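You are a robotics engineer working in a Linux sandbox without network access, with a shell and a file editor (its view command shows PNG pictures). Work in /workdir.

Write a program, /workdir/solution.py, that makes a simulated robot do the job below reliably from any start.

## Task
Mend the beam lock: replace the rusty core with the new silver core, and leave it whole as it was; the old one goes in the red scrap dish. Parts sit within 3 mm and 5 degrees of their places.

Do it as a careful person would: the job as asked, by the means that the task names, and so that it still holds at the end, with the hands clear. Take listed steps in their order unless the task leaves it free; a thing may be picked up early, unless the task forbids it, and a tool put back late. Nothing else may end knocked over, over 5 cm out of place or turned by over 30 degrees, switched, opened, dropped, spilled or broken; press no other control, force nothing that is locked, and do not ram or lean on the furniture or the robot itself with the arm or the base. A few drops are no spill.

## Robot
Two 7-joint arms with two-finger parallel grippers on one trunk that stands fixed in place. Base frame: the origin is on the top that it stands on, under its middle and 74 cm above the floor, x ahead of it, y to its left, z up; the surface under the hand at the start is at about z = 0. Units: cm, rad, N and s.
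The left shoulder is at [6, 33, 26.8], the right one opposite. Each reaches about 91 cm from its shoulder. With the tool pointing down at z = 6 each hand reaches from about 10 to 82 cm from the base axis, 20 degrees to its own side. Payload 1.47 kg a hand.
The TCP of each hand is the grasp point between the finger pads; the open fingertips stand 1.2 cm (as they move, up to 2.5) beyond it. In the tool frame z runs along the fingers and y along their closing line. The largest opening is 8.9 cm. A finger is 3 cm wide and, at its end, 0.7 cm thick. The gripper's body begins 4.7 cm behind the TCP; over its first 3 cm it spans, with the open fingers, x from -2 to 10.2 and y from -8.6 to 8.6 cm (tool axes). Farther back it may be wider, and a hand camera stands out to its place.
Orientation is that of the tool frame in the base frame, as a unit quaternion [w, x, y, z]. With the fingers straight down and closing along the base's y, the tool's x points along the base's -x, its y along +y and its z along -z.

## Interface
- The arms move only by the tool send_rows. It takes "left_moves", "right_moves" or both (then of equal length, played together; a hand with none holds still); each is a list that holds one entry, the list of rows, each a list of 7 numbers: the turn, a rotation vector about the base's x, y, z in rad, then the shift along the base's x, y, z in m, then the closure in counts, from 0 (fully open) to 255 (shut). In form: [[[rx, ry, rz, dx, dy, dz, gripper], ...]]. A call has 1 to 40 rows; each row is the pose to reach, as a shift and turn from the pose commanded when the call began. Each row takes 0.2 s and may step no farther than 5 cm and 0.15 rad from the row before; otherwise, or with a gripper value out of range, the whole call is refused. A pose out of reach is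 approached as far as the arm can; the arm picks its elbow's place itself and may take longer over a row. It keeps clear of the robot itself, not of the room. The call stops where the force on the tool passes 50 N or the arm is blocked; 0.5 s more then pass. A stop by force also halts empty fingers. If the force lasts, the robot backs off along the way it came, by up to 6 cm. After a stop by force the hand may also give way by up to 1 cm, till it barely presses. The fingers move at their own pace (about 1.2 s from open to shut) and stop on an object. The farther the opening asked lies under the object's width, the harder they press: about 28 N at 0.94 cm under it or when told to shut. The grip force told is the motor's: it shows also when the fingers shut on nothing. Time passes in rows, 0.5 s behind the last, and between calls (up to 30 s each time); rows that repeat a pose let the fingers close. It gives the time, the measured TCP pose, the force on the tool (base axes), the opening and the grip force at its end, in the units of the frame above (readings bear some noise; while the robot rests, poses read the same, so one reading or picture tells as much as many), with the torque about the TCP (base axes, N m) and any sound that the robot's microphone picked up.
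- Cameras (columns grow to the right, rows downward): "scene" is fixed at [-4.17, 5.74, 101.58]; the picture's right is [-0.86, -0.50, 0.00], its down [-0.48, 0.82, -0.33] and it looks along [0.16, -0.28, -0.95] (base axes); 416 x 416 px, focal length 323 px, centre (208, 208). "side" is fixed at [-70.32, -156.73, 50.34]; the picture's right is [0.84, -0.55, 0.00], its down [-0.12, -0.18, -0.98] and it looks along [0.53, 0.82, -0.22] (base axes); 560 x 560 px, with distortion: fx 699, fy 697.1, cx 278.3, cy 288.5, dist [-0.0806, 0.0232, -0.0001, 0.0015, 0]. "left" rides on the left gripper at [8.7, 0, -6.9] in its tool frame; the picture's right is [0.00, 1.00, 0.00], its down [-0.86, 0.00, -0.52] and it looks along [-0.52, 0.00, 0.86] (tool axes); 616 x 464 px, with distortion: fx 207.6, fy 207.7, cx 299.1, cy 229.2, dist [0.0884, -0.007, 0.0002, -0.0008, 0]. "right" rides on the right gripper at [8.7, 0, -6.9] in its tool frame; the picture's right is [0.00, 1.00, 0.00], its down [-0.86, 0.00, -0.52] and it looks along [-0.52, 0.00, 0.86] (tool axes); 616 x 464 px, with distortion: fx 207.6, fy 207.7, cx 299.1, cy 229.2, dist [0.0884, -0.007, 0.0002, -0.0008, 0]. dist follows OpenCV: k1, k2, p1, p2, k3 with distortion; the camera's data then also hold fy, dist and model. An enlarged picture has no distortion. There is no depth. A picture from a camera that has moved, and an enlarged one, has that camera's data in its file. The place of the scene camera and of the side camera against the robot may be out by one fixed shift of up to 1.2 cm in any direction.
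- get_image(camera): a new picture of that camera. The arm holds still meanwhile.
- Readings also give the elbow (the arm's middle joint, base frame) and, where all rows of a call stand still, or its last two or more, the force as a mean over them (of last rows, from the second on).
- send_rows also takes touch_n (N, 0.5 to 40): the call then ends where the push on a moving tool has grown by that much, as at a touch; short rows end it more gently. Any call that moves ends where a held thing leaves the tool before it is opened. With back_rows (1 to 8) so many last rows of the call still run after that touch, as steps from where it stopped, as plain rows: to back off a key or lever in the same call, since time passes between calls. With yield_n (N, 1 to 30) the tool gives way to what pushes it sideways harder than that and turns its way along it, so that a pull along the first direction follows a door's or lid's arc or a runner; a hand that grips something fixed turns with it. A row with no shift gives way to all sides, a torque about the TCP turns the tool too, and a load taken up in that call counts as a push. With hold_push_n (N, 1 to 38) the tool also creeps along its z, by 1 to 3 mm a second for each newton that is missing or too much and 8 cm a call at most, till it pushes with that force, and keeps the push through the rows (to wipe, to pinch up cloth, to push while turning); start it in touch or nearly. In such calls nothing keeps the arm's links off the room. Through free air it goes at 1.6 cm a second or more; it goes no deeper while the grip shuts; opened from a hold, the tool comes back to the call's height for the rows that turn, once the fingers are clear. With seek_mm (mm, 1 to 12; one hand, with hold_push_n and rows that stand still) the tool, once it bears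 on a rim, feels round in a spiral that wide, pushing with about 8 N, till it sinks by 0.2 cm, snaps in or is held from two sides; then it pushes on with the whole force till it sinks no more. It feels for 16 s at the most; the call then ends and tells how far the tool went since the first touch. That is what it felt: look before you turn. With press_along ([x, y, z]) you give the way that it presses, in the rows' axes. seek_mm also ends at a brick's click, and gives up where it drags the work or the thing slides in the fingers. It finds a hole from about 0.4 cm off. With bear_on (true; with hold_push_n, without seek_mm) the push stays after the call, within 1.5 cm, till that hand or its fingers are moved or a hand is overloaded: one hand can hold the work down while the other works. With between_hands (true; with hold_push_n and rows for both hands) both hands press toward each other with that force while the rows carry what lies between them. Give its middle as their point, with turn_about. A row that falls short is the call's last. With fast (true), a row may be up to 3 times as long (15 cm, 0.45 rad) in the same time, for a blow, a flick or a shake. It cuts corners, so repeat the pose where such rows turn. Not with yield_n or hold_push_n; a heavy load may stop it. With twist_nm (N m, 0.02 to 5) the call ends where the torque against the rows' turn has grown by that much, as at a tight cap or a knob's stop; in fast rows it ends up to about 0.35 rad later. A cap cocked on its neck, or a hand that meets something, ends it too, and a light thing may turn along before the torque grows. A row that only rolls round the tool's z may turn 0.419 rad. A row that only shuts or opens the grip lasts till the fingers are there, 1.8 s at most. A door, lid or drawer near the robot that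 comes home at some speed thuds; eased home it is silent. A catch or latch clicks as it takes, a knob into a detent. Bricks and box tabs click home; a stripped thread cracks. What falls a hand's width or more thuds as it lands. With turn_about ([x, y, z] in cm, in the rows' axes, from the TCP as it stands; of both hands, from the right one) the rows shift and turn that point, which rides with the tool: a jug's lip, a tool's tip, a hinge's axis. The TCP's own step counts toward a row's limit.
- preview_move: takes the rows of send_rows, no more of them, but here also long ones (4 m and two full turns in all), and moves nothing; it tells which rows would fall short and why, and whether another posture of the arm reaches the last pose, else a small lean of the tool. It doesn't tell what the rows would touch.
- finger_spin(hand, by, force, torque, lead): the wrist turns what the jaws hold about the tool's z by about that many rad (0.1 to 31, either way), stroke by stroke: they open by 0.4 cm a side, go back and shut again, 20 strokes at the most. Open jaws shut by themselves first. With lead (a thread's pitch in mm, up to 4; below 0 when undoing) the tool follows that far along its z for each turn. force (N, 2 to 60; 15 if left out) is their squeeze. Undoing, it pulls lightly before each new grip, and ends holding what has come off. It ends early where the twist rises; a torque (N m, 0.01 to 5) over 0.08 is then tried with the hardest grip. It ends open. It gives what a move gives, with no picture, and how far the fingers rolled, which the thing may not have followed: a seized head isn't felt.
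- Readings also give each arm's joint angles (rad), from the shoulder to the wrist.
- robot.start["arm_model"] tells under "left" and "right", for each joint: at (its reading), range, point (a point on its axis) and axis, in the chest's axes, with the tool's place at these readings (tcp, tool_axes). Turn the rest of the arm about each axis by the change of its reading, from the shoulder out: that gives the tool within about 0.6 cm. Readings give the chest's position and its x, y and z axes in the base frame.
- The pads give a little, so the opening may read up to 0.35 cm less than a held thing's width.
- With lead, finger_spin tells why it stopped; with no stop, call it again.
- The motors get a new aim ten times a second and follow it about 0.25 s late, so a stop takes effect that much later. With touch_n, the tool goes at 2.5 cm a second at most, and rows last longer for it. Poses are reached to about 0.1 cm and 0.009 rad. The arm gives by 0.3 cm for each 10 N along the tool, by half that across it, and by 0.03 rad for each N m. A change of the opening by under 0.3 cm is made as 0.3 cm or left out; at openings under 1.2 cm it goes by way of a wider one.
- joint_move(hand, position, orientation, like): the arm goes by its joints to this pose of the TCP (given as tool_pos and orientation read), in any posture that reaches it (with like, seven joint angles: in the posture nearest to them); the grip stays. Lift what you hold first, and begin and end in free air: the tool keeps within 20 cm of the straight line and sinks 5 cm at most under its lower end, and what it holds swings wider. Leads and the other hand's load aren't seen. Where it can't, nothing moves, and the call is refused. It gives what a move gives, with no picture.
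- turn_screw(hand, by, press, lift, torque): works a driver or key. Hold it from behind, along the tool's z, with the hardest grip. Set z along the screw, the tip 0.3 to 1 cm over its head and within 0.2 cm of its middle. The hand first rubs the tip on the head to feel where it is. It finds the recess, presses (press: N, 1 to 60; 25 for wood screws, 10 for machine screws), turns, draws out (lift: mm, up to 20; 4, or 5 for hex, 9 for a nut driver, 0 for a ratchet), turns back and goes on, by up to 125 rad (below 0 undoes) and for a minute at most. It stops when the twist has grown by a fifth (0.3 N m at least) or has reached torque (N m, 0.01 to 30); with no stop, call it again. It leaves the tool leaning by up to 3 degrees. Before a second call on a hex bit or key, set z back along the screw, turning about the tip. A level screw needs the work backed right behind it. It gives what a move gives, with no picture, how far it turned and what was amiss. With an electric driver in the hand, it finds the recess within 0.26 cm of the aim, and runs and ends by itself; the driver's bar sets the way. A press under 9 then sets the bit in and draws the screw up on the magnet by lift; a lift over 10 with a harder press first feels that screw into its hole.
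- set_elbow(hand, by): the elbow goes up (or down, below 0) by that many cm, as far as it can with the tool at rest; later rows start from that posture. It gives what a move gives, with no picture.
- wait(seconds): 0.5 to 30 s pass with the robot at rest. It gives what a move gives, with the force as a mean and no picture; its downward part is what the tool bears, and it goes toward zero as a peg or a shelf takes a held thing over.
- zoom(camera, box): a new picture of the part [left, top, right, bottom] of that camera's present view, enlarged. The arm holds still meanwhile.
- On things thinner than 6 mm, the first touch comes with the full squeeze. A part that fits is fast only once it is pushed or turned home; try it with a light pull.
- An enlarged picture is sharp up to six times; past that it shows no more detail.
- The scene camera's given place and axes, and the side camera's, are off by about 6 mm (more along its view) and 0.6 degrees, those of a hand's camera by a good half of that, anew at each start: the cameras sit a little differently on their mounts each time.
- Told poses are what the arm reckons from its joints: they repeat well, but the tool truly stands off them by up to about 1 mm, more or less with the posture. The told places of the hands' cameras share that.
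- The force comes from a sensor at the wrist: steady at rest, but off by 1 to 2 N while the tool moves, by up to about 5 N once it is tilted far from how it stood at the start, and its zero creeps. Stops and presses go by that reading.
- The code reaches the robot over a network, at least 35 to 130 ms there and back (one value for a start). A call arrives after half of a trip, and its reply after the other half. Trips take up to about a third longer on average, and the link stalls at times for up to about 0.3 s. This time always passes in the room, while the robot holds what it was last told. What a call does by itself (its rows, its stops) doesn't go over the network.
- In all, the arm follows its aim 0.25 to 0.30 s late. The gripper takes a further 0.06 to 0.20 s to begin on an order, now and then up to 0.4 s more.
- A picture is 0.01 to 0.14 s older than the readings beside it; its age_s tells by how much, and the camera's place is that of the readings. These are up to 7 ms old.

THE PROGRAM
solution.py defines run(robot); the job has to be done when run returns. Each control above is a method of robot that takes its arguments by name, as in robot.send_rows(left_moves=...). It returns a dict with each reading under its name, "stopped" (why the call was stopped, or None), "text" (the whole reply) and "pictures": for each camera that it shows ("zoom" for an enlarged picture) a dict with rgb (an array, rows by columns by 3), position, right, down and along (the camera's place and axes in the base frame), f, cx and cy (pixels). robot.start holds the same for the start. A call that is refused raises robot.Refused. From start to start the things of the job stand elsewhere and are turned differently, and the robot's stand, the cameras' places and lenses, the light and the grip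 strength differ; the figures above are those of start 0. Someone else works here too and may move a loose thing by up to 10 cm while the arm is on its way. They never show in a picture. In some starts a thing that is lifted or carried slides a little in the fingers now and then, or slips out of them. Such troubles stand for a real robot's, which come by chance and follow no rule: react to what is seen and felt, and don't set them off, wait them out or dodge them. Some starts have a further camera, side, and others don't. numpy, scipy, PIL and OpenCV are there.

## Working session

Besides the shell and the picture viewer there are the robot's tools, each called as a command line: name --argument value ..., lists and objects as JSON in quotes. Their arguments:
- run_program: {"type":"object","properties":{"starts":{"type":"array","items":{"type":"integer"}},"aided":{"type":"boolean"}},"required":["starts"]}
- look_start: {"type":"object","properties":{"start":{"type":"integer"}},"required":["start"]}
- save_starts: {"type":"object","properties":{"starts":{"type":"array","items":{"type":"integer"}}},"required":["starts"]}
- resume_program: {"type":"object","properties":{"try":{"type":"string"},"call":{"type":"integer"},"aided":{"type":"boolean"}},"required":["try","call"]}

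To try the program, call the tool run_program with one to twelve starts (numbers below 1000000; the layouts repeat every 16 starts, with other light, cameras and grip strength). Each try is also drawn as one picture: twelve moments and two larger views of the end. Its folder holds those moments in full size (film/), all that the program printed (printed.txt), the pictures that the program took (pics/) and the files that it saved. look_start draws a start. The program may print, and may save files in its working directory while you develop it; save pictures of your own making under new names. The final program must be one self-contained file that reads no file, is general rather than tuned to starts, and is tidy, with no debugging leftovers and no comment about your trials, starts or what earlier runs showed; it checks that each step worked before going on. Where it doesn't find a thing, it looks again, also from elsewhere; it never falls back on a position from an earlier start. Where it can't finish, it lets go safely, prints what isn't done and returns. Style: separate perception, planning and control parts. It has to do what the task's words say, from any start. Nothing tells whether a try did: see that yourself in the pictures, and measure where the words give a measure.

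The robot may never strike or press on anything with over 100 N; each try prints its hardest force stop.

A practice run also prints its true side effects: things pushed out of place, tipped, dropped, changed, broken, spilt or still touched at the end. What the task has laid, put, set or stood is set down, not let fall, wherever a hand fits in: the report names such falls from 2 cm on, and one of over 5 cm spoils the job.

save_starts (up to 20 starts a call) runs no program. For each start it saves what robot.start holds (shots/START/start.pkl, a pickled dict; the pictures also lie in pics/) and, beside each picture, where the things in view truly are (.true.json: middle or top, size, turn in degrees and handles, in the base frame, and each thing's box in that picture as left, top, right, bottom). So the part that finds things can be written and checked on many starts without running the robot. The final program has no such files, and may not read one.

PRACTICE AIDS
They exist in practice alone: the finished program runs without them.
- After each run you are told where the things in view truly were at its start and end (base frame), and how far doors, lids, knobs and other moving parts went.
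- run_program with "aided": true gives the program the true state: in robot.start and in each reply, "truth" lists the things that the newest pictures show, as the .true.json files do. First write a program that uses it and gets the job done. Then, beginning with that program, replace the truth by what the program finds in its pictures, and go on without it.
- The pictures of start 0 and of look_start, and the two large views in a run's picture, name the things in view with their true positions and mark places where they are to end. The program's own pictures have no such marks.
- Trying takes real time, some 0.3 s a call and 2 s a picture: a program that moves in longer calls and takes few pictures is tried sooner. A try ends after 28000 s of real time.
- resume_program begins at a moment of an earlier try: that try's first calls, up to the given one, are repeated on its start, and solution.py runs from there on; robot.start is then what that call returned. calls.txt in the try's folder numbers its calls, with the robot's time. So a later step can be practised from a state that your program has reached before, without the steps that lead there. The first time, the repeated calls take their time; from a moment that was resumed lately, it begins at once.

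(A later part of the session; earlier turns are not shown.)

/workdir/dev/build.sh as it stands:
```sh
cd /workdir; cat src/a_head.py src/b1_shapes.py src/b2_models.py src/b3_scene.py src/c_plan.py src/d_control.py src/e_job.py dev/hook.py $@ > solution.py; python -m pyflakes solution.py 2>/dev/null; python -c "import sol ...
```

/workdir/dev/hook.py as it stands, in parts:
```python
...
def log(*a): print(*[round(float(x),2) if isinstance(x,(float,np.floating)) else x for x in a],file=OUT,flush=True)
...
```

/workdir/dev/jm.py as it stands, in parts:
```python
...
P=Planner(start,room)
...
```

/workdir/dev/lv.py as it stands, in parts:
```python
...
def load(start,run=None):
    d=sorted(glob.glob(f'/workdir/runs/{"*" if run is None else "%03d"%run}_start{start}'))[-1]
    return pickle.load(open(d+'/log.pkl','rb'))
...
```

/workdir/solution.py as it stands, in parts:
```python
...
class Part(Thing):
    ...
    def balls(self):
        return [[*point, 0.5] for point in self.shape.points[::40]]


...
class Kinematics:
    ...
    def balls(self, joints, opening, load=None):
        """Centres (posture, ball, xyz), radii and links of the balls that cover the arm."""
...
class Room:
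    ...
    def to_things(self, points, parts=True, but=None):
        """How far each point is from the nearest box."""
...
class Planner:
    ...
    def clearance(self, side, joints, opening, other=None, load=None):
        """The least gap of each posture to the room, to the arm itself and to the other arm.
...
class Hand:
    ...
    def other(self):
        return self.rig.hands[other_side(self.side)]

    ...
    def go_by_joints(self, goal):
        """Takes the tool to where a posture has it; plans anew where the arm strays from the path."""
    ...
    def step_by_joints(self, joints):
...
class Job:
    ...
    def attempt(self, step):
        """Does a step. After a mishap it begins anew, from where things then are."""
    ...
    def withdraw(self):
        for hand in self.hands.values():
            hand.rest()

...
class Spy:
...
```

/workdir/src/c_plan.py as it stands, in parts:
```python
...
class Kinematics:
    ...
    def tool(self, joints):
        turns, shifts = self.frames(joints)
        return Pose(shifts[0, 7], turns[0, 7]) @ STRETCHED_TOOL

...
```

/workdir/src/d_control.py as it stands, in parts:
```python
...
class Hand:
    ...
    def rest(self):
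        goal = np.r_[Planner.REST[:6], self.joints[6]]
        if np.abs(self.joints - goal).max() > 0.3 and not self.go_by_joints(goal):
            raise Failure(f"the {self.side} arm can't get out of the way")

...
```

```bash
cd /workdir/dev; cat > jm3.py <<'E'
from lv import *
from jm import P
rows=pickle.load(open('jm2.pkl','rb'))
seen=[]
for y,d,s,b,q,f in rows:
    if y and not any(np.abs(q-o).max()<0.25 for o in seen):
        seen.append(q); print(d[-8:],s[0],b,q,'free %.1f'%f['free'],'leaf %.0f'%f['leafbox'],P.arms[s].tool(q).pos.round())
E
python jm3.py
```

```text
start195 l [ 1.41  0.14 -0.48  2.14 -0.99  0.05 -1.22] [ 1.85  0.17 -1.25  2.17 -1.67 -0.5  -0.6 ] free 3.1 leaf -5 [ 38. -12.  26.]
start195 l [ 1.39  0.15 -0.54  2.1  -1.07 -0.06 -1.17] [ 1.35  0.19 -0.98  1.89 -1.63 -0.75 -0.91] free 5.1 leaf 1 [ 47. -10.  38.]
start195 r [ 1.   -0.5  -1.18  2.24 -1.38  0.46 -1.18] [ 0.92  0.16 -1.69  2.5  -1.9  -0.3  -0.55] free 2.1 leaf 5 [ 44. -53.  12.]
start195 r [ 0.8  -0.7  -1.07  2.51  0.49 -0.33  0.56] [ 0.69 -0.79 -1.02  2.64  1.43 -0.73  1.45] free 4.9 leaf 13 [ 38. -63.  22.]
start197 l [ 0.47 -0.33 -0.96  2.54 -0.93  0.04  2.38] [ 0.69  0.24 -1.53  2.62 -1.62 -0.52  2.6 ] free 3.4 leaf 2 [42. 50. 10.]
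start197 l [ 0.67 -0.95 -0.65  2.77  1.3  -0.35  1.  ] [ 0.76 -0.89 -0.37  2.8   0.67  0.34  0.01] free 8.2 leaf 3 [41. 15. 34.]
start197 l [ 0.67 -0.95 -0.65  2.77  1.3  -0.35  1.  ] [ 1.01 -0.94 -0.61  2.79  0.44  0.4   0.23] free 9.9 leaf 2 [39. 12. 33.]
start197 l [ 0.67 -0.95 -0.65  2.77  1.3  -0.35  1.  ] [ 0.46 -0.92 -0.1   2.79  0.88  0.41 -0.16] free 7.8 leaf 4 [41. 17. 37.]
start197 l [ 0.56 -1.09 -0.52  2.78  1.63 -0.36  0.05] [ 0.63 -0.92 -0.16  2.78  0.86  0.41  1.16] free 7.9 leaf 6 [39. 12. 37.]
start197 l [ 0.56 -1.09 -0.52  2.78  1.63 -0.36  0.05] [ 0.9  -0.92 -0.38  2.77  0.68  0.45  1.34] free 9.1 leaf 4 [37.  9. 36.]
start197 l [ 0.56 -1.09 -0.52  2.78  1.63 -0.36  0.05] [ 0.37 -1.03  0.08  2.76  1.05  0.48  0.97] free 7.8 leaf 9 [38. 13. 42.]
start198 l [ 1.02  0.85  0.6   1.1  -0.46  1.32  1.3 ] [ 1.01  0.88  0.66  1.05 -0.49  1.37  1.29] free 5.4 leaf 4 [ 20. -32.  17.]
start198 l [ 1.36  0.92  0.03  0.95 -0.01  1.3   1.11] [ 1.46  0.94 -0.14  0.92  0.12  1.29  1.05] free 4.5 leaf 6 [ 18. -35.  13.]
start195 l [ 1.28  0.24 -0.28  2.01 -0.8   0.17 -1.06] [ 1.54  0.29 -0.67  2.13 -1.34 -0.26 -0.7 ] free 0.8 leaf -6 [ 34. -21.  20.]
start201 l [ 1.   -0.45  0.18  2.5   1.18  0.17 -1.45] [ 1.67 -0.56 -0.55  2.61  2.07 -0.65 -2.39] free 5.7 leaf -6 [34. 10. 22.]
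start201 l [ 1.   -0.45  0.18  2.5   1.18  0.17 -1.45] [ 1.43 -0.53 -0.29  2.64  1.8  -0.36 -2.1 ] free 2.2 leaf -2 [35.  3. 27.]
start201 l [ 2.32  0.36 -1.89  2.41  1.11  1.48  1.48] [ 2.17  0.08 -1.4   2.36  0.79  1.32  1.71] free 2.3 leaf -5 [20. -1. 15.]
start201 l [ 2.32  0.36 -1.89  2.41  1.11  1.48  1.48] [ 1.99  0.06 -1.14  2.21  0.5   1.2   1.77] free 5.1 leaf -6 [25. -3. 17.]
start213 l [ 0.53 -0.96 -0.93  2.85  2.34 -1.15 -1.38] [ 0.45 -0.95 -0.38  2.78  1.55 -0.19 -0.06] free 0.3 leaf 2 [45. 40. 36.]
start213 l [ 0.53 -0.98 -0.54  2.76  1.66 -0.32 -0.11] [ 0.84 -0.99 -0.54  2.79  0.95  0.21  0.84] free 6.1 leaf 4 [44. 19. 38.]
start218 l [ 1.56  0.18 -1.66  2.53 -0.39 -1.3  -1.5 ] [ 1.38 -0.21 -1.48  2.59  0.5  -1.23 -1.36] free 2.7 leaf 1 [54. 53. 40.]
start218 r [ 1.69  0.03 -0.4   2.14  0.73  0.55 -2.21] [ 2.22 -0.43 -0.74  2.45  1.55 -0.29 -2.39] free 1.0 leaf 8 [24. 14. 30.]
start218 r [ 2.04  0.48 -1.9   2.53  1.09  1.45  0.14] [ 1.58 -0.19 -1.63  2.32  0.67  1.18 -0.8 ] free 3.1 leaf 2 [ 44. -21.  18.]
start218 r [ 1.85  0.02 -1.81  2.64  0.92  1.4  -0.35] [ 1.42 -0.36 -1.46  2.74  0.78  1.39 -0.87] free 3.8 leaf 3 [ 23. -13.  18.]
start218 l [ 2.04  0.18 -1.63  2.45  0.48  1.76  0.75] [ 2.07 -0.26 -1.34  2.39  0.09  1.6   0.29] free 4.4 leaf -4 [19. 15. 17.]
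start218 l [ 2.02  0.1  -1.63  2.4   0.45  1.87  0.57] [ 1.98 -0.3  -1.46  2.48  0.11  1.73 -0.08] free 4.0 leaf -4 [16. 20. 17.]
start218 l [ 2.02  0.1  -1.63  2.4   0.45  1.87  0.57] [ 1.82 -0.41 -1.27  2.54 -0.02  1.68 -0.48] free 6.2 leaf -4 [16. 22. 16.]
start218 l [ 2.12 -0.05 -1.2   2.3   1.3   0.76  0.81] [ 2.3  -0.44 -1.19  2.43  1.87 -0.25  1.26] free 2.4 leaf -6 [35. -5. 19.]
start222 l [ 1.62 -0.33 -0.35  2.51  0.68  0.46  0.66] [ 1.59 -0.41 -0.38  2.58  1.46 -0.02  1.44] free 1.6 leaf -2 [29. -8. 27.]
start225 l [ 0.72 -0.81 -0.93  2.68  1.83 -0.58  1.47] [ 0.52 -0.87 -0.82  2.65  1.26 -0.18  0.83] free 2.4 leaf 3 [47. 54. 32.]
start226 l [ 1.85  0.34 -1.37  2.69 -1.26 -0.48 -0.5 ] [ 1.44  0.07 -0.83  2.73 -0.4  -0.12  0.11] free 0.9 leaf -1 [40.  5.  8.]
start227 l [ 1.19  0.11 -0.28  2.11 -1.1   0.03 -0.94] [ 1.4   0.13 -0.77  2.19 -1.79 -0.53 -0.61] free 3.4 leaf -5 [ 35. -11.  23.]
start228 r [ 0.98 -0.58 -0.12  2.79  1.44  0.19 -0.19] [ 0.85 -0.65 -0.21  2.85  2.15 -0.2  -0.88] free 3.1 leaf -4 [ 38. -20.  19.]
start229 l [ 0.46 -0.36 -1.13  2.58 -1.27 -0.14  2.51] [ 0.63  0.39 -1.7   2.56 -2.05 -0.84  2.41] free 5.1 leaf 4 [33. 50. 11.]
start229 l [ 0.85  0.22 -1.61  2.53 -1.39  0.13  2.68] [ 0.87  0.68 -1.95  2.69 -2.02 -0.74  2.72] free 7.1 leaf 5 [28. 53. 10.]
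start229 l [ 1.34 -0.52 -0.48  2.61  2.24 -0.27  0.13] [ 0.85 -0.7  -0.07  2.73  1.31  0.43  1.01] free 6.1 leaf -4 [33.  1. 32.]
start229 l [ 1.31 -0.52 -0.46  2.61  2.23 -0.23  0.14] [ 1.19 -0.64 -0.37  2.7   1.44  0.19  0.87] free 3.5 leaf -5 [36.  1. 30.]
start230 r [ 1.7  -0.13 -1.22  2.46 -1.42 -0.46  0.17] [ 1.61 -0.32 -0.86  2.52 -0.95 -0.01  0.66] free 3.3 leaf -4 [38.  7. 28.]
start230 l [ 2.    0.1  -1.3   2.47 -1.73 -0.27 -0.38] [ 1.72 -0.19 -0.88  2.42 -1.21  0.01  0.46] free 2.4 leaf -5 [ 35. -11.  26.]
start230 l [ 2.    0.1  -1.3   2.47 -1.73 -0.27 -0.38] [ 1.83  0.   -1.01  2.49 -1.3  -0.16  0.13] free 0.4 leaf -2 [ 31. -10.  17.]
start230 l [ 2.    0.1  -1.3   2.47 -1.73 -0.27 -0.38] [ 2.38 -0.39 -1.25  2.42 -1.3   0.48 -1.55] free 7.1 leaf -2 [ 29. -12.  21.]
start233 l [ 1.33 -0.57  0.01  2.63  1.33 -0.03 -1.74] [ 1.89 -0.66 -0.5   2.75  1.81 -0.55 -2.32] free 4.1 leaf 0 [27.  2. 23.]
start234 l [ 1.66  0.18 -1.94  2.37 -0.3  -1.12  0.77] [ 2.04 -0.31 -1.33  2.49 -0.4  -0.74  1.38] free 4.3 leaf 4 [45. -7. 42.]
start234 l [ 0.78 -1.02 -0.57  2.75  1.7  -0.29  1.16] [ 0.93 -0.99 -0.51  2.78  1.02  0.21  0.58] free 5.7 leaf 1 [42. 15. 38.]
start235 r [-0.25 -0.99 -0.53  3.05 -0.51  1.44  0.09] [-0.29 -0.92 -0.59  3.07 -0.49  1.43  0.14] free 7.7 leaf 14 [ 11. -42.   9.]
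start235 r [-0.48 -0.93 -0.3   3.06 -0.34  1.37 -0.04] [-0.74 -0.82 -0.03  3.09 -0.13  1.31 -0.19] free 8.1 leaf 14 [ 11. -42.   9.]
start235 r [ 1.61  0.82 -2.23  2.96  0.23  1.32 -0.54] [ 1.87  0.96 -2.47  3.08  0.34  1.36 -0.61] free 7.6 leaf 13 [ 11. -42.   9.]
start235 r [ 2.01  1.05  2.83  2.6  -0.1   1.45  0.09] [ 2.56  0.84  2.92  3.09 -0.26  1.34 -0.08] free 8.0 leaf 15 [ 11. -42.   9.]
start235 r [ 0.66 -0.8  -1.39  2.56  2.28 -0.95 -2.5 ] [ 0.97 -0.58 -1.47  2.76  2.55 -1.05 -2.53] free 6.1 leaf 8 [ 11. -42.   9.]
start228 l [ 0.74 -0.46  0.48  2.56  1.06  0.51  0.41] [ 1.   -0.49  0.13  2.65  1.72  0.01  1.25] free 1.8 leaf -1 [32. -3. 28.]
start228 l [ 0.74 -0.46  0.48  2.56  1.06  0.51  0.41] [ 0.58 -0.68  0.02  2.7   1.93 -0.24  1.81] free 2.2 leaf 0 [44. 22. 31.]
start228 l [ 2.85  0.5  -2.08  2.66 -1.84 -0.25 -2.53] [ 2.67 -0.04 -1.56  2.53 -1.24  0.41 -2.64] free 0.9 leaf -3 [28. -7. 11.]
start233 l [ 2.61  0.65 -1.84  2.38  1.2   1.48  0.64] [ 2.3   0.12 -1.41  2.18  0.62  1.33  0.06] free 2.7 leaf -2 [21. -4. 18.]
_start15 l [ 2.19  1.24 -2.79  2.87  0.36  1.5   0.26] [ 2.18  1.28 -2.87  3.02  0.26  1.4   0.65] free 9.2 leaf 13 [19. 43. 17.]
_start15 l [ 0.2  -1.15  0.41  2.66  1.5   0.75  1.13] [ 0.69 -0.96 -0.21  2.74  1.99 -0.11  0.31] free 3.1 leaf 3 [43. 23. 37.]
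_start15 l [ 0.2  -1.15  0.41  2.66  1.5   0.75  1.13] [ 0.34 -0.71 -0.22  2.63  2.33 -0.07 -0.23] free 4.4 leaf 2 [47. 34. 32.]
start239 l [ 0.33 -1.    0.33  2.68  1.49  0.53  1.1 ] [ 0.84 -0.87 -0.36  2.77  2.07 -0.37  0.16] free 4.2 leaf -3 [41. 27. 27.]
start239 r [ 0.1   0.43  0.27  2.69 -1.29 -0.97 -0.21] [-0.26  0.77  0.46  2.75 -1.39 -1.3  -0.35] free 8.9 leaf -4 [28. -2. 18.]
start239 r [ 1.43 -0.15 -1.16  2.71 -1.34 -1.16 -0.27] [ 2.18 -0.47 -1.94  2.73 -1.37 -1.22 -0.32] free 6.8 leaf 3 [32. -3. 34.]
```

```bash
cd /workdir; cp solution.py /tmp/keep_solution.py; cat > dev/exp_jm.py <<'E'

def run(robot):
    robot=Spy(robot); job=Job(robot); job.attempt(job.survey); job.withdraw()
    A=np.array
    cases=[('left',[0.67,-0.95,-0.65,2.77,1.3,-0.35,1.],[0.76,-0.89,-0.37,2.8,0.67,0.34,0.01]),
           ('left',[0.56,-1.09,-0.52,2.78,1.63,-0.36,0.05],[0.37,-1.03,0.08,2.76,1.05,0.48,0.97]),
           ('left',[1.66,0.18,-1.94,2.37,-0.3,-1.12,0.77],[2.04,-0.31,-1.33,2.49,-0.4,-0.74,1.38]),
           ('left',[2.38,-0.15,-1.93,2.24,-0.84,-0.54,-0.71],[2.49,-0.3,-2.13,2.45,-1.13,-1.18,-0.33])]
    for side,b,q in cases:
        h=job.hands[side]
        for d1 in (0,-0.5):
            b1,q1=A(b)+[d1,0,0,0,0,0,0],A(q)+[d1,0,0,0,0,0,0]
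            o=(h.other.joints,h.other.opening)
            gap=job.planner.clearance(side,np.linspace(b1,q1,12),h.opening,o,[])
            if gap.min()<1.5: print('skip',gap.min()); continue
            if not h.go_by_joints(b1) or np.abs(h.joints-b1).max()>0.2: print('not there',h.joints-b1); continue
            ok=h.step_by_joints(q1); out=[ok,np.abs(h.joints-q1).max().round(2)]
            if not ok and np.abs(h.joints-b1).max()<0.2:
                out.append([(h.step_by_joints(w),np.abs(h.joints-w).max().round(2)) for w in np.linspace(b1,q1,5)[1:]])
            c,r,l=h.arm.balls(np.linspace(b1,q1,12),h.opening)
            print(d1,h.arm.tool(b1).pos.round(),h.arm.tool(q1).pos.round(),'leaf %.1f'%(job.room.to_things(c[:,l>1])-r[l>1]).min(),str(out).replace('np.float64','').replace('np.',''))
    job.withdraw()
E
sh dev/build.sh dev/exp_jm.py
```

```text
(no output)
```

run_program --starts '[197,0]' --aided true

```text
start 197: the program ran to its end; ended at 160 s after 112 calls; force stops 0; side effects: none; picture: runs/037_start197/film.png
truly, at the start (base frame, cm): carrier beam middle [20.7, 15.1, 4.2], turned -97.0 degrees; new silver core middle [24.1, 49.7, 0.8], turned 11.0 degrees; retaining plate middle [20.7, 15.1, 8.1], turned -97.0 degrees; ring pin middle [23.5, 14.7, 8.5], turned -97.0 degrees; blue key middle [20.7, 15.1, 8.8], turned -97.0 degrees; rusty core middle [20.7, 15.1, 6.9], turned -97.0 degrees; scrap dish top [21.5, -17.4, 0.4], turned -59.0 degrees; beam lock leaflet middle [44.9, 20.6, 13.3], turned -91.0 degrees; core stand middle [17.6, 49.3, 1.2], turned -95.0 degrees; red scrap dish middle [21.5, -17.4, 1.5], turned -59.0 degrees
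truly, at the end (base frame, cm): carrier beam middle [20.7, 15.1, 4.2], turned -97.0 degrees; new silver core middle [24.1, 49.7, 0.8], turned 11.0 degrees; retaining plate middle [20.7, 15.1, 8.1], turned -97.0 degrees; ring pin middle [23.5, 14.7, 8.5], turned -97.0 degrees; blue key middle [20.7, 15.1, 8.8], turned -97.0 degrees; rusty core middle [20.7, 15.1, 6.9], turned -97.0 degrees; scrap dish top [21.5, -17.4, 0.4], turned -59.0 degrees; beam lock leaflet middle [38.5, 19.1, 13.3], turned -104.0 degrees; green t-shirt middle [31.3, -44.7, 4.1], its own corners (two of the hem, then the upper outer ends) [[44.4, -44.8, 0.3], [29.7, -47.1, 0.2], [41.0, -34.2, 0.1], [39.8, -51.4, 0.1]], the middle of its top edge [18.3, -42.1, 0.8], 13% lying open
0 [47. 44. 33.] [41. 15. 34.] leaf 3.1 [True_, (0.01)]
-0.5 [37. 62. 33.] [46. 34. 34.] leaf 4.3 [True_, (0.01)]
0 [43. 44. 35.] [38. 13. 42.] leaf 6.6 [True_, (0.01)]
-0.5 [34. 60. 35.] [44. 31. 42.] leaf 11.8 [True_, (0.01)]
0 [60. 36. 53.] [45. -7. 42.] leaf 7.7 [True_, (0.02)]
-0.5 [52. 62. 53.] [59. 16. 42.] leaf 8.1 [True_, (0.03)]
0 [54. -4. 39.] [41. -2. 38.] leaf 3.0 [False_, (3.32)]
skip -0.9849585518187268

start 0: the program crashed; ended at 100 s after 78 calls; force stops 0; side effects: none; picture: runs/037_start0/film.png
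truly, at the start (base frame, cm): carrier beam middle [23.3, -23.7, 4.2], turned -94.0 degrees; new silver core middle [19.4, 15.7, 0.9], turned 140.0 degrees; retaining plate middle [23.3, -23.7, 8.1], turned -94.0 degrees; ring pin middle [26.1, -23.9, 8.5], turned -94.0 degrees; blue key middle [23.3, -23.7, 8.8], turned -94.0 degrees; rusty core middle [23.3, -23.7, 6.9], turned -94.0 degrees; scrap dish top [15.0, -55.0, 0.4], turned -97.0 degrees; beam lock leaflet middle [45.4, -29.0, 13.3], turned -102.0 degrees; core stand middle [19.2, 6.6, 1.2], turned -100.0 degrees; red scrap dish middle [15.0, -55.0, 1.5], turned -97.0 degrees
truly, at the end (base frame, cm): carrier beam middle [23.3, -23.7, 4.2], turned -94.0 degrees; new silver core middle [19.4, 15.7, 0.9], turned 140.0 degrees; retaining plate middle [23.3, -23.7, 8.1], turned -94.0 degrees; ring pin middle [26.1, -23.9, 8.5], turned -94.0 degrees; blue key middle [23.3, -23.7, 8.8], turned -94.0 degrees; rusty core middle [23.3, -23.7, 6.9], turned -94.0 degrees; scrap dish top [15.0, -55.0, 0.4], turned -97.0 degrees; beam lock leaflet middle [45.4, -29.0, 13.3], turned -102.0 degrees
skip -10.267544786729147
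skip -18.198303548999284
skip -9.472795446522
skip -17.695935153578947
skip -0.6679425288362211
skip -18.065172037619128
Traceback (most recent call last):
  File "solution.py", line 2298, in run
    ok=h.step_by_joints(q1); out=[ok,np.abs(h.joints-q1).max().round(2)]
  File "solution.py", line 1745, in step_by_joints
    self.give_way(pose.pos - before.pos)
    ~~~~~~~~~~~~~^^^^^^^^^^^^^^^^^^^^^^^
  File "solution.py", line 1702, in give_way
    raise Struck(f"the {self.side} arm met something at {np.round(place)}")
<run_path>.Struck: the left arm met something at [47. -6. 34.]
```

```bash
cd /workdir; tail -5 runs/037_start0/log.txt | cut -c1-250; tail -4 runs/037_start0/replies.txt | cut -c1-520; echo; grep -n "jm\|refus" runs/037_start197/log.txt | cut -c1-200; grep joint_move runs/037_start197/replies.txt | tail -12 | cut -c1-420 | sed 's/left_moment[^]]*]//'
```

```text
   [9] discover 0.64  r scrap dish 0.69 err [-0.18 -0.11] yaw -1.3 tilt 0.0/0
   glided right 26 [ 0.01  0.   -0.01 -0.    0.    0.    0.  ]
   [11] discover 0.71  r new core 0.69 err [-0.1  -0.01 -0.04] yaw 12.4 tilt 80.8/81
   STOP 77 joint_move stopped (left hand): the arm was blocked (forearm on something outside); the commanded pose is now the measured one
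   jm stopped (left hand): the arm was blocked (forearm on something outside); the commanded pose is now the measured one [-0.3  -0.58  0.86 -0.16  2.28  1.19  1.93]
75 joint_move t=92.6 left_tool_pos=[62.04, 6.15, 46.43] left_orientation=[0.488, -0.262, 0.797, -0.239] left_force=[1.6, 0.3, -2.0] left_moment=[-0.06, -0.2, -0.1] left_grip_width=7.48 left_grip_force=0.1 left_joint angles=[2.388, 0.265, -2.037, 2.025, -0.559, 0.147, -1.518]
76 joint_move t=94.4 left_tool_pos=[53.75, -3.89, 39.06] left_orientation=[0.095, -0.394, 0.687, -0.603] left_force=[0.6, -1.2, -2.6] left_moment=[-0.28, -0.23, 0.02] left_grip_width=7.48 left_grip_force=0.0 left_joint angles=[2.288, -0.176, -1.817, 2.253, -0.796, -0.515, -0.77]
77 joint_move t=97.7 stopped=stopped (left hand): the arm was blocked (forearm on something outside); the commanded pose is now the measured one left_tool_pos=[46.92, -6.15, 33.82] left_orientation=[0.372, 0.343, 0.71, -0.49] left_force=[-0.2, -1.4, -2.2] left_moment=[-0.3, -0.05, 0.06] left_grip_width=7.48 left_grip_force=0.0 left_joint angles=[2.194, -0.881, -1.269, 2.293, 1.15, 0.012, 1.595] the left forearm leant on something, up to 38 N= stops so far=1 stopped (left hand)=the arm was blocked (forearm on someth
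78 send_rows t=100.3 left_tool_pos=[51.91, -6.92, 34.09] left_orientation=[0.373, 0.346, 0.709, -0.488] left_force=[0.0, -1.2, -2.5] left_moment=[-0.34, -0.07, 0.04] left_grip_width=7.48 left_grip_force=0.0 left_joint angles=[2.295, -0.785, -1.438, 2.133, 1.08, 0.154, 1.66] left joints allow a turn about the tool's z of=[6.283, -1.571] the left forearm leant on something, up to 11 N= stops so far=1

24:   jm None [-0.47 -0.9   1.   -0.06  3.32  1.26  2.75]
101 joint_move t=137.9 left_tool_pos=[44.8, -7.05, 41.86] left_orientation=[0.642, 0.713, 0.14, 0.243] left_force=[-1.3, -2.2, 0.1]  left_grip_width=7.45 left_grip_force=0.1 left_joint angles=[2.039, -0.318, -1.323, 2.492, -0.387, -0.733, 1.363]
102 joint_move t=139.5 left_tool_pos=[62.1, 27.68, 45.92] left_orientation=[0.399, 0.629, 0.198, 0.637] left_force=[-0.3, -2.2, -0.6]  left_grip_width=7.45 left_grip_force=0.2 left_joint angles=[1.566, -0.124, -1.573, 2.426, -0.332, -0.981, 0.96]
103 joint_move t=141.2 left_tool_pos=[62.34, 32.39, 46.44] left_orientation=[0.351, 0.622, 0.209, 0.668] left_force=[-0.6, -2.0, -0.4]  left_grip_width=7.45 left_grip_force=0.1 left_joint angles=[1.433, -0.103, -1.52, 2.424, -0.307, -0.988, 0.909]
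104 joint_move t=142.5 left_tool_pos=[52.02, 62.08, 53.07] left_orientation=[-0.031, 0.546, 0.232, 0.804] left_force=[-0.7, -2.2, -0.8]  left_grip_width=7.45 left_grip_force=0.1 left_joint angles=[1.117, 0.211, -1.922, 2.368, -0.316, -1.126, 0.812]
105 joint_move t=144.0 left_tool_pos=[59.22, 16.25, 41.81] left_orientation=[0.563, 0.655, 0.311, 0.397] left_force=[-0.7, -1.5, -0.5]  left_grip_width=7.45 left_grip_force=0.1 left_joint angles=[1.548, -0.309, -1.325, 2.494, -0.37, -0.745, 1.358]
106 joint_move t=146.2 left_tool_pos=[57.55, 5.32, 39.81] left_orientation=[0.27, 0.724, -0.23, 0.591] left_force=[-0.6, -1.4, -0.2]  left_grip_width=7.45 left_grip_force=0.0 left_joint angles=[1.953, -0.262, -1.593, 2.377, -0.557, -0.628, 0.255]
107 joint_move t=148.2 left_tool_pos=[53.77, -4.04, 39.09] left_orientation=[0.095, -0.391, 0.688, -0.604] left_force=[-0.8, -1.3, -0.7]  left_grip_width=7.45 left_grip_force=0.0 left_joint angles=[2.311, -0.176, -1.84, 2.25, -0.796, -0.52, -0.777]
108 joint_move t=152.6 left_tool_pos=[40.99, -1.74, 38.31] left_orientation=[0.243, 0.362, -0.572, 0.695] left_force=[-1.2, -1.5, 0.1]  left_grip_width=7.45 left_grip_force=0.1 left_joint angles=[2.018, -1.199, -1.134, 2.388, 2.187, 0.079, 2.419]
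109 joint_move t=155.0 left_tool_pos=[51.18, -6.56, 36.96] left_orientation=[0.034, 0.176, -0.651, 0.737] left_force=[-1.3, -1.8, 0.5]  left_grip_width=7.45 left_grip_force=0.0 left_joint angles=[2.25, -0.84, -1.471, 2.124, 1.789, 0.426, 2.33]
110 joint_move t=156.9 left_tool_pos=[53.25, -2.12, 34.49] left_orientation=[0.135, 0.24, 0.802, -0.531] left_force=[-0.7, -1.2, 0.4]  left_grip_width=7.45 left_grip_force=0.0 left_joint angles=[2.316, -0.365, -1.827, 1.934, 0.986, 0.881, 2.372]
111 joint_move t=158.1 left_tool_pos=[52.95, 5.09, 32.95] left_orientation=[0.125, 0.357, 0.858, -0.348] left_force=[-0.2, -0.8, -0.6]  left_grip_width=7.45 left_grip_force=0.0 left_joint angles=[2.279, -0.136, -1.943, 1.876, 0.688, 1.094, 2.384]
112 joint_move t=160.4 left_tool_pos=[47.2, 30.41, 42.77] left_orientation=[0.007, 0.343, 0.931, 0.127] left_force=[0.7, 0.0, -0.1]  left_grip_width=7.45 left_grip_force=0.1 left_joint angles=[2.248, 0.408, -2.309, 1.752, 0.073, 1.548, 2.354]
```

```bash
cd /workdir; cat > dev/exp_jm.py <<'E'

def run(robot):
    robot=Spy(robot); job=Job(robot); job.attempt(job.survey); job.withdraw()
    A=np.array; h=job.hands['left']; h.give_way=lambda m:None
    b=A([2.38,-0.15,-1.93,2.24,-0.84,-0.54,-0.71]); q=A([2.49,-0.3,-2.13,2.45,-1.13,-1.18,-0.33]); E=np.eye(7)
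    def probe(tag,b,q):
        for _ in range(3):
            if np.abs(h.joints-b).max()>0.2: h.go_by_joints(b)
        if np.abs(h.joints-b).max()>0.2: print(tag,'not there'); return
        before=h.joints; ok=h.step_by_joints(q); print(tag,'refused' if np.abs(h.joints-before).max()<0.003 else np.abs(h.joints-q).max().round(2),end=' | ')
    for s in (0.5,0.8,0.9,1.0): probe(f'share {s}',b,b+s*(q-b))
    print()
    for k,ds in ((6,(-1,-.3,.3,1)),(4,(-.3,.3)),(3,(-.3,.2)),(5,(-.2,.2)),(0,(-.3,.2)),(1,(-.2,.2)),(2,(-.3,.3))):
        for d in ds: probe(f'j{k+1} {d}',b,q+d*E[k])
        print()
    probe('from near',b+0.8*(q-b),q)
    probe('from other side',q+[0,0,0,0,0,0,1],q)
E
sh dev/build.sh dev/exp_jm.py
```

```text
(no output)
```

run_program --starts '[197]' --aided true

```text
start 197: the program ran to its end; ended at 293 s after 177 calls; force stops 0; side effects: none; picture: runs/038_start197/film.png
truly, at the start (base frame, cm): carrier beam middle [20.7, 15.1, 4.2], turned -97.0 degrees; new silver core middle [24.1, 49.7, 0.8], turned 11.0 degrees; retaining plate middle [20.7, 15.1, 8.1], turned -97.0 degrees; ring pin middle [23.5, 14.7, 8.5], turned -97.0 degrees; blue key middle [20.7, 15.1, 8.8], turned -97.0 degrees; rusty core middle [20.7, 15.1, 6.9], turned -97.0 degrees; scrap dish top [21.5, -17.4, 0.4], turned -59.0 degrees; beam lock leaflet middle [44.9, 20.6, 13.3], turned -91.0 degrees; core stand middle [17.6, 49.3, 1.2], turned -95.0 degrees; red scrap dish middle [21.5, -17.4, 1.5], turned -59.0 degrees
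truly, at the end (base frame, cm): carrier beam middle [20.2, 15.1, 4.2], turned -99.0 degrees; new silver core middle [24.1, 49.7, 0.8], turned 11.0 degrees; retaining plate middle [20.1, 15.1, 8.1], turned -99.0 degrees; ring pin middle [22.9, 14.6, 8.5], turned -99.0 degrees; blue key middle [20.1, 15.1, 8.8], turned -99.0 degrees; rusty core middle [20.1, 15.1, 6.9], turned -99.0 degrees; scrap dish top [21.5, -17.4, 0.4], turned -59.0 degrees; beam lock leaflet middle [54.8, 5.9, 13.3], turned -126.0 degrees; green t-shirt middle [31.3, -44.7, 4.1], its own corners (two of the hem, then the upper outer ends) [[44.4, -44.8, 0.3], [29.7, -47.1, 0.2], [41.0, -34.2, 0.1], [39.8, -51.4, 0.1]], the middle of its top edge [18.3, -42.1, 0.8], 13% lying open
share 0.5 0.12 | share 0.8 0.95 | share 0.9 3.15 | share 1.0 3.29 | 
j7 -1 3.15 | j7 -0.3 3.13 | j7 0.3 3.22 | j7 1 3.16 | 
j5 -0.3 0.12 | j5 0.3 3.29 | 
j4 -0.3 0.12 | j4 0.2 3.27 | 
j6 -0.2 3.25 | j6 0.2 0.12 | 
j1 -0.3 3.24 | j1 0.2 3.16 | 
j2 -0.2 3.17 | j2 0.2 0.12 | 
j3 -0.3 1.5 | j3 0.3 0.77 | 
from near 0.12 | from other side 0.1 |
```

```bash
cd /workdir/dev; cat > jm4.py <<'E'
from jm import *
A=np.array; arm=P.arms['left']
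b=A([2.29,-0.176,-1.82,2.25,-0.796,-0.515,-0.77]); q=A([2.49,-0.3,-2.13,2.45,-1.13,-1.18,-0.33]); E=np.eye(7)
b0=A([2.38,-0.15,-1.93,2.24,-0.84,-0.54,-0.71])
cs=[('s.5',1,b,b0+.5*(q-b0)),('s.8',0,b,b0+.8*(q-b0)),('s1',0,b,q)]+[(f'j{k+1}{d:+}',ok,b,q+d*E[k]) for k,d,ok in((4,-.3,1),(4,.3,0),(3,-.3,1),(3,.2,0),(5,-.2,0),(5,.2,1),(0,-.3,0),(1,-.2,0),(1,.2,1),(2,-.3,0),(2,.3,0))]+[('near',1,b0+.8*(q-b0),q),('other',1,q+E[6],q)]
for t,ok,b,q in cs:
    T=[arm.tool(w) for w in np.linspace(b,q,7)]
    print(t,ok,A([p.pos[2] for p in T]).round(1),T[-1].pos.round(),T[-1].rot[:,2].round(2),'turn %.2f'%T[0].gap(T[-1])[1])
E
python jm4.py
```

```text
s.5 1 [39.2 39.1 39.  38.8 38.7 38.5 38.3] [48. -4. 38.] [ 0.43 -0.9  -0.1 ] turn 0.35
s.8 0 [39.2 39.1 38.9 38.7 38.5 38.3 38.2] [44. -3. 38.] [ 0.3  -0.95  0.  ] turn 0.58
s1 0 [39.2 39.  38.8 38.6 38.5 38.4 38.3] [41. -2. 38.] [ 0.22 -0.97  0.08] turn 0.74
j5-0.3 1 [39.2 38.6 37.9 37.1 36.4 35.8 35.3] [34. -2. 35.] [-0.03 -1.   -0.03] turn 0.79
j5+0.3 0 [39.2 39.4 39.7 39.9 40.1 40.2 40.4] [48.  1. 40.] [ 0.47 -0.87  0.16] turn 0.81
j4-0.3 1 [39.2 41.5 43.6 45.4 47.  48.2 49.2] [47. -1. 49.] [ 0.25 -0.94  0.24] turn 0.71
j4+0.2 0 [39.2 37.4 35.7 34.3 33.2 32.5 32.1] [36. -1. 32.] [ 0.18 -0.98 -0.02] turn 0.83
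j6-0.2 0 [39.2 39.8 40.4 40.9 41.5 42.  42.6] [39.  0. 43.] [ 0.15 -0.95  0.27] turn 0.90
j6+0.2 1 [39.2 38.3 37.3 36.3 35.3 34.5 33.7] [43. -3. 34.] [ 0.29 -0.95 -0.1 ] turn 0.61
j1-0.3 0 [39.2 39.  38.8 38.6 38.5 38.4 38.3] [50. 10. 38.] [ 0.5  -0.86  0.08] turn 0.64
j2-0.2 0 [39.2 38.9 38.5 38.  37.6 37.1 36.7] [43. -0. 37.] [ 0.24 -0.96  0.16] turn 0.91
j2+0.2 1 [39.2 39.2 39.1 39.1 39.2 39.3 39.5] [39. -3. 39.] [ 0.22 -0.98  0.  ] turn 0.60
j3-0.3 0 [39.2 38.5 37.6 36.7 35.8 34.9 34.1] [50.  9. 34.] [ 0.49 -0.87 -0.  ] turn 0.61
j3+0.3 0 [39.2 39.6 40.1 40.6 41.2 41.9 42.6] [29. -9. 43.] [-0.07 -0.99  0.16] turn 0.95
near 1 [38.2 38.2 38.2 38.3 38.3 38.3 38.3] [41. -2. 38.] [ 0.22 -0.97  0.08] turn 0.16
other 1 [38.3 38.3 38.3 38.3 38.3 38.3 38.3] [41. -2. 38.] [ 0.22 -0.97  0.08] turn 1.00
```

```bash
cd /workdir; cat > dev/mk_exp.py <<'E'
import pickle,numpy as np
rows=pickle.load(open('/workdir/dev/jm2.pkl','rb')); seen=[]; out=[]
for y,d,s,b,q,f in rows:
    if y and not any(np.abs(q-o).max()<0.25 for o in seen) and np.abs(q-b).max()>0.45 and f['z']>9:
        seen.append(q); out.append((s,b.tolist(),q.tolist()))
print('CASES=',out)
E
python dev/mk_exp.py > dev/exp_jm.py; cat >> dev/exp_jm.py <<'E'

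def run(robot):
    robot=Spy(robot); job=Job(robot); job.attempt(job.survey); job.withdraw()
    A=np.array; stats={n:[0,0,0] for n in (1,2,4)}
    for side,b,q in sorted(CASES):
        h=job.hands[side]; h.give_way=lambda m:None; b,q=A(b),A(q)
        with contextlib.suppress(Failure): h.other.rest()
        if job.planner.clearance(side,np.linspace(b,q,12),h.opening,None,[]).min()<1.5: continue
        out=''
        for n in (4,2,1):
            for one,two in ((b,q),(q,b)):
                for _ in range(2):
                    if np.abs(h.joints-one).max()>0.25: h.go_by_joints(one)
                if np.abs(h.joints-one).max()>0.25: out+='?'; continue
                k=0
                for w in np.linspace(one,two,n+1)[1:]:
                    before=h.joints
                    if not h.step_by_joints(w): k=1 if np.abs(h.joints-before).max()<0.003 else 2; break
                stats[n][k]+=1; out+='.rS'[k]
            out+=' '
        print(out,end='|')
    print(stats)
E
sh dev/build.sh dev/exp_jm.py
```

```text
(no output)
```

run_program --starts '[197,4]' --aided true

```text
start 197: the program ran to its end; ended at 973 s after 727 calls; force stops 0; side effects: none; picture: runs/039_start197/film.png
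truly, at the start (base frame, cm): carrier beam middle [20.7, 15.1, 4.2], turned -97.0 degrees; new silver core middle [24.1, 49.7, 0.8], turned 11.0 degrees; retaining plate middle [20.7, 15.1, 8.1], turned -97.0 degrees; ring pin middle [23.5, 14.7, 8.5], turned -97.0 degrees; blue key middle [20.7, 15.1, 8.8], turned -97.0 degrees; rusty core middle [20.7, 15.1, 6.9], turned -97.0 degrees; scrap dish top [21.5, -17.4, 0.4], turned -59.0 degrees; beam lock leaflet middle [44.9, 20.6, 13.3], turned -91.0 degrees; core stand middle [17.6, 49.3, 1.2], turned -95.0 degrees; red scrap dish middle [21.5, -17.4, 1.5], turned -59.0 degrees
truly, at the end (base frame, cm): carrier beam middle [20.7, 15.1, 4.2], turned -97.0 degrees; new silver core middle [24.1, 49.7, 0.8], turned 11.0 degrees; retaining plate middle [20.7, 15.1, 8.1], turned -97.0 degrees; ring pin middle [23.5, 14.7, 8.5], turned -97.0 degrees; blue key middle [20.7, 15.1, 8.8], turned -97.0 degrees; rusty core middle [20.7, 15.1, 6.9], turned -97.0 degrees; scrap dish top [21.5, -17.4, 0.4], turned -59.0 degrees; red scrap dish middle [21.5, -17.4, 1.5], turned -59.0 degrees; green t-shirt middle [31.3, -44.7, 4.1], its own corners (two of the hem, then the upper outer ends) [[44.4, -44.8, 0.3], [29.7, -47.1, 0.2], [41.0, -34.2, 0.1], [39.8, -51.4, 0.1]], the middle of its top edge [18.3, -42.1, 0.8], 13% lying open; beam lock leaflet middle [44.9, 20.6, 13.3], turned -91.0 degrees
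.. .. .. |.. .. .. |.. .. .. |.. .. .. |.. .. .. |.. .. .. |.. .. .. |.. .. .. |.. .. .. |.. .. .. |.. .. .. |.. .. .. |.. .. .. |.. .. .. |.. .. .. |.. .. .. |.. .. .. |.. .. .. |.. .. .. |.. .. .. |.. .. .. |.. .. .. |.. .. .. |.. .. .. |.. .. .. |.. .. .. |.. .. .. |.. .. .. |.. .. .. |.. .. .. |.. .. .. |.. .. .. |.. .. .. |.. .. .. |.. .. .. |.. .. .. |.. .. S. |.. .. .. |.. .. .. |.. .. .. |{1: [79, 0, 1], 2: [80, 0, 0], 4: [80, 0, 0]}

start 4: the program ran to its end; ended at 611 s after 444 calls; force stops 0; side effects: none; picture: runs/039_start4/film.png
truly, at the start (base frame, cm): carrier beam middle [13.6, -2.7, 4.2], turned -84.0 degrees; new silver core middle [24.5, 26.8, 1.8], turned -15.0 degrees; retaining plate middle [13.6, -2.7, 8.1], turned -84.0 degrees; ring pin middle [16.4, -2.5, 8.5], turned -84.0 degrees; blue key middle [13.6, -2.7, 8.8], turned -84.0 degrees; scrap dish top [18.8, -36.3, 0.4], turned -77.0 degrees; beam lock leaflet middle [43.6, -1.8, 13.3], turned -75.0 degrees; core stand middle [20.9, 28.7, 1.2], turned -95.0 degrees
truly, at the end (base frame, cm): carrier beam middle [13.6, -2.7, 4.2], turned -84.0 degrees; new silver core middle [24.5, 26.8, 1.8], turned -15.0 degrees; retaining plate middle [13.6, -2.7, 8.1], turned -84.0 degrees; ring pin middle [16.4, -2.5, 8.5], turned -84.0 degrees; blue key middle [13.6, -2.7, 8.8], turned -84.0 degrees; scrap dish top [18.8, -36.3, 0.4], turned -77.0 degrees; core stand middle [20.9, 28.7, 1.2], turned -95.0 degrees; beam lock leaflet middle [43.6, -1.8, 13.3], turned -75.0 degrees
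.. .. .. |.. .. .. |.. .. .. |.. .. .. |.. .. .. |.. .. .. |.. .. .. |.. .. .. |.. .. .. |.. .. .. |.. .. .. |.. .. .. |.. .. .. |.. .. .. |.. .. .. |.. .. .. |.. .. .. |.. .. .. |.. .. .. |.. .. .. |.. .. .. |.. .. S. |.. .. .. |{1: [45, 0, 1], 2: [46, 0, 0], 4: [46, 0, 0]}
```

```bash
cd /workdir; python - <<'E'
import glob,collections,re
c=collections.Counter(); tot=collections.Counter()
for f in glob.glob('runs/0[23][0-6]_start*/log.txt'):
    last=None
    for l in open(f):
        if l.startswith('   by joints'): last=' '.join(l.split('[')[0].split()[3:]); tot[last]+=1
        elif 'refused it found' in l: c[last]+=1
        elif l.startswith('   jm None') and max(abs(float(x)) for x in re.findall(r'-?\d+\.\d*',l))>1: print(f,last,l.strip())
        elif not l.startswith(('   jm','   STOP')): last='rest?'
print(c,tot)
E
```

```text
runs/033_start235/log.txt None jm None [-4.16  0.19 -0.48  0.15 -3.62  4.29  3.99]
runs/036_start239/log.txt None jm None [-0.47 -0.9   0.99 -0.06  3.31  1.25  2.75]
runs/036_start239/log.txt None jm None [-1.08 -0.96  0.47  0.29  1.15  1.48 -1.28]
runs/036_start239/log.txt None jm None [ 0.15 -0.61  0.28  0.05  1.17  0.09 -1.23]
runs/036_start239/log.txt None jm None [-1.15 -0.99  0.52  0.28  1.12  1.53 -1.27]
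runs/036_start239/log.txt None jm None [-0.79 -0.9   1.    0.22  2.49  1.32 -2.27]
Counter({'key': 127, 'ring pin': 25, 'rest?': 20, 'new core': 14, 'None': 14, 'plate': 14, 'rusty core': 5}) Counter({'None': 493, 'key': 68, 'new core': 37, 'ring pin': 37, 'plate': 22, 'rusty core': 10})
```

```bash
cd /workdir; sed -n 211,241p runs/036_start239/log.txt | cut -c1-190; sed -n 64,112p runs/036_start239/log.txt | grep -v "letters" | cut -c1-150 | tail -32
```

```text
   by joints right None [ 2.72 -0.84 -2.58  2.74 -1.45 -1.18 -0.4 ] [ 1.4  -0.32 -0.11  2.27 -0.04  1.19 -0.25] 0.84
   jm None [ 0.11  0.69 -0.19  0.02  0.32 -0.63 -0.06]
   letters 0.11
   [56] discover 0.63  r plate 0.35 err [-4.9  -1.8   2.23] yaw -58.0 tilt 4.8/140
   letters 0.13
   [56] discover 0.63  r plate 0.32 err [-4.87 -1.76  2.2 ] yaw 123.1 tilt 1.6/140
   letters 0.1
   [57] discover 0.61  r plate 0.38 err [-9.29 -2.97  2.13] yaw 126.2 tilt 174.5/140
   letters 0.15
   [57] discover 0.61  r plate 0.36 err [-9.32 -2.88  2.24] yaw 126.2 tilt 3.6/140
   letters 0.18
   [57] discover 0.61  r plate 0.35 err [-9.33 -2.96  2.19] yaw 126.4 tilt 2.2/140
   letters 0.04
   [57] discover 0.61  r plate 0.41 err [-9.68 -2.94  2.29] yaw 119.0 tilt 177.6/140
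   letters 0.0
   [58] discover 0.66 lean r plate 0.49 err [ 0.12  0.01 -0.55] yaw -7.2 tilt 147.1/140
   letters 0.0
   [58] discover 0.66 lean r plate 0.35 err [ 0.16  0.03 -0.5 ] yaw 170.2 tilt 148.8/140
   by joints right None [ 1.37 -0.32 -0.08  2.27 -0.02  1.19 -0.27] [ 0.8  -0.45 -0.03  2.65 -0.01  0.95 -2.35] 0.84
   by joints right None [ 0.81 -0.45 -0.04  2.65 -0.01  0.95 -2.36] [ 0.84 -0.45 -0.07  2.65 -0.04  0.95  2.45] 0.84
   [59] resolve r plate 0.69 err [-0.05  0.13 -0.14] yaw -0.5 tilt 139.6/140
   [60] resolve r plate 0.69 err [-0.05  0.13 -0.14] yaw -0.5 tilt 139.6/140
   letters 0.0
   by joints left None [ 2.27  0.4  -2.32  1.75  0.06  1.55  0.11] [ 0.8  -0.49  0.34  2.94 -0.31  0.31 -2.26] 0.36
   [61] locate l plate 0.73 err [ 0.22 -0.14 -0.2 ] yaw 0.2 tilt 139.6/140
  pick left -4.55 [-3.14  1.8 ] skew -0.44 lean -0.9 4.35 Hold.BODY
   STOP 497 send_rows stopped in row 9 (left hand): the force on the tool changed by as much as was asked; the commanded pose now lies on the row's line, as far along as the tool got
   closing [-0.26  0.11  0.77] stopped in row 9 (left hand): the force on the tool changed by as much as was asked; the commanded pose now lies on the row's line, as far along as the tool go
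   [62] locate l plate 0.72 err [ 0.05 -0.44 -0.37] yaw -5.8 tilt 136.8/140
  TROUBLE the fingers missed the plate
  TROUBLE no hand gets at the plate
   rows stopped in row 8 (left hand): the held thing left the tool; the commanded pose is now the measured one []
  TROUBLE the plate left the fingers
   glided left 7 [-0.02  0.    0.02 -0.    0.    0.   -0.  ]
   [25] discover 0.65  l plate 0.5 err [-4.54 -0.16  2.62] yaw 86.5 tilt 8.7/141
   [25] discover 0.65  l plate 0.47 err [-4.54 -0.14  2.56] yaw -93.5 tilt 8.8/141
   [25] discover 0.64  l plate 0.47 err [-4.53 -0.13  2.51] yaw -93.5 tilt 9.0/141
   [25] discover 0.64  l plate 0.5 err [-4.54 -0.14  2.55] yaw -93.5 tilt 171.2/141
   [25] discover 0.64  l plate 0.39 err [-4.87 -0.2   2.64] yaw -87.4 tilt 175.6/141
   [25] discover 0.64  l plate 0.47 err [-4.53 -0.13  2.52] yaw -93.5 tilt 8.9/141
   [26] discover 0.70 lean l plate 0.52 err [ 0.32  0.09 -0.24] yaw -0.6 tilt 147.0/141
   [26] discover 0.70 lean l plate 0.47 err [ 0.4   0.11 -0.31] yaw -0.5 tilt 32.0/141
   [26] discover 0.63 lean l plate 0.47 err [ 0.4   0.11 -0.31] yaw -0.6 tilt 32.0/141
   [26] discover 0.63 lean l plate 0.52 err [ 0.33  0.1  -0.29] yaw -0.5 tilt 147.1/141
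   glided left 8 [-0.02  0.    0.02  0.    0.01 -0.   -0.01]
   glided left 13 [-0.03  0.    0.03  0.    0.   -0.    0.  ]
   [27] resolve l plate 0.7 err [ 0.   -0.02 -0.12] yaw -0.2 tilt 141.2/141
   [28] resolve l plate 0.7 err [ 0.   -0.02 -0.12] yaw -0.2 tilt 141.2/141
   glided left 15 [ 0.04 -0.   -0.04  0.   -0.   -0.   -0.  ]
   [29] locate l plate 0.71 err [-0.05 -0.03  0.12] yaw 0.2 tilt 140.9/141
  pick left -0.21 [0.29 0.06] skew -0.01 lean -1.0 4.37 Hold.BODY
   closing [-0.   -0.03 -0.02] None
   width 3.41
   by joints left plate [ 1.05 -0.06 -0.06  2.48 -0.    0.72 -1.94] [ 1.05  0.49  0.03  1.71 -0.01  0.94 -1.86] 0.84
  bare 0.0 30
   STOP 165 send_rows stopped in row 21 (left hand): the force on the tool changed by as much as was asked; the commanded pose now lies on the row's l
  set down plate [-0.03 -0.04  0.04]
   [32] discover 0.86  l plate 0.91 err [-0.96 -0.32 -2.49] yaw 1.0 tilt 179.3/142
   [32] discover 0.86  l plate 0.74 err [-0.96 -0.32 -2.49] yaw -179.0 tilt 179.4/142
   [32] discover 0.67  l plate 0.74 err [-0.96 -0.32 -2.49] yaw -179.0 tilt 179.4/142
   [32] discover 0.67  l plate 0.91 err [-0.96 -0.32 -2.49] yaw 1.0 tilt 179.3/142
   [32] discover 0.65  l plate 0.91 err [-0.96 -0.32 -2.49] yaw 1.0 tilt 179.3/142
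   [32] discover 0.65  l plate 0.74 err [-0.96 -0.32 -2.49] yaw -179.0 tilt 179.4/142
```

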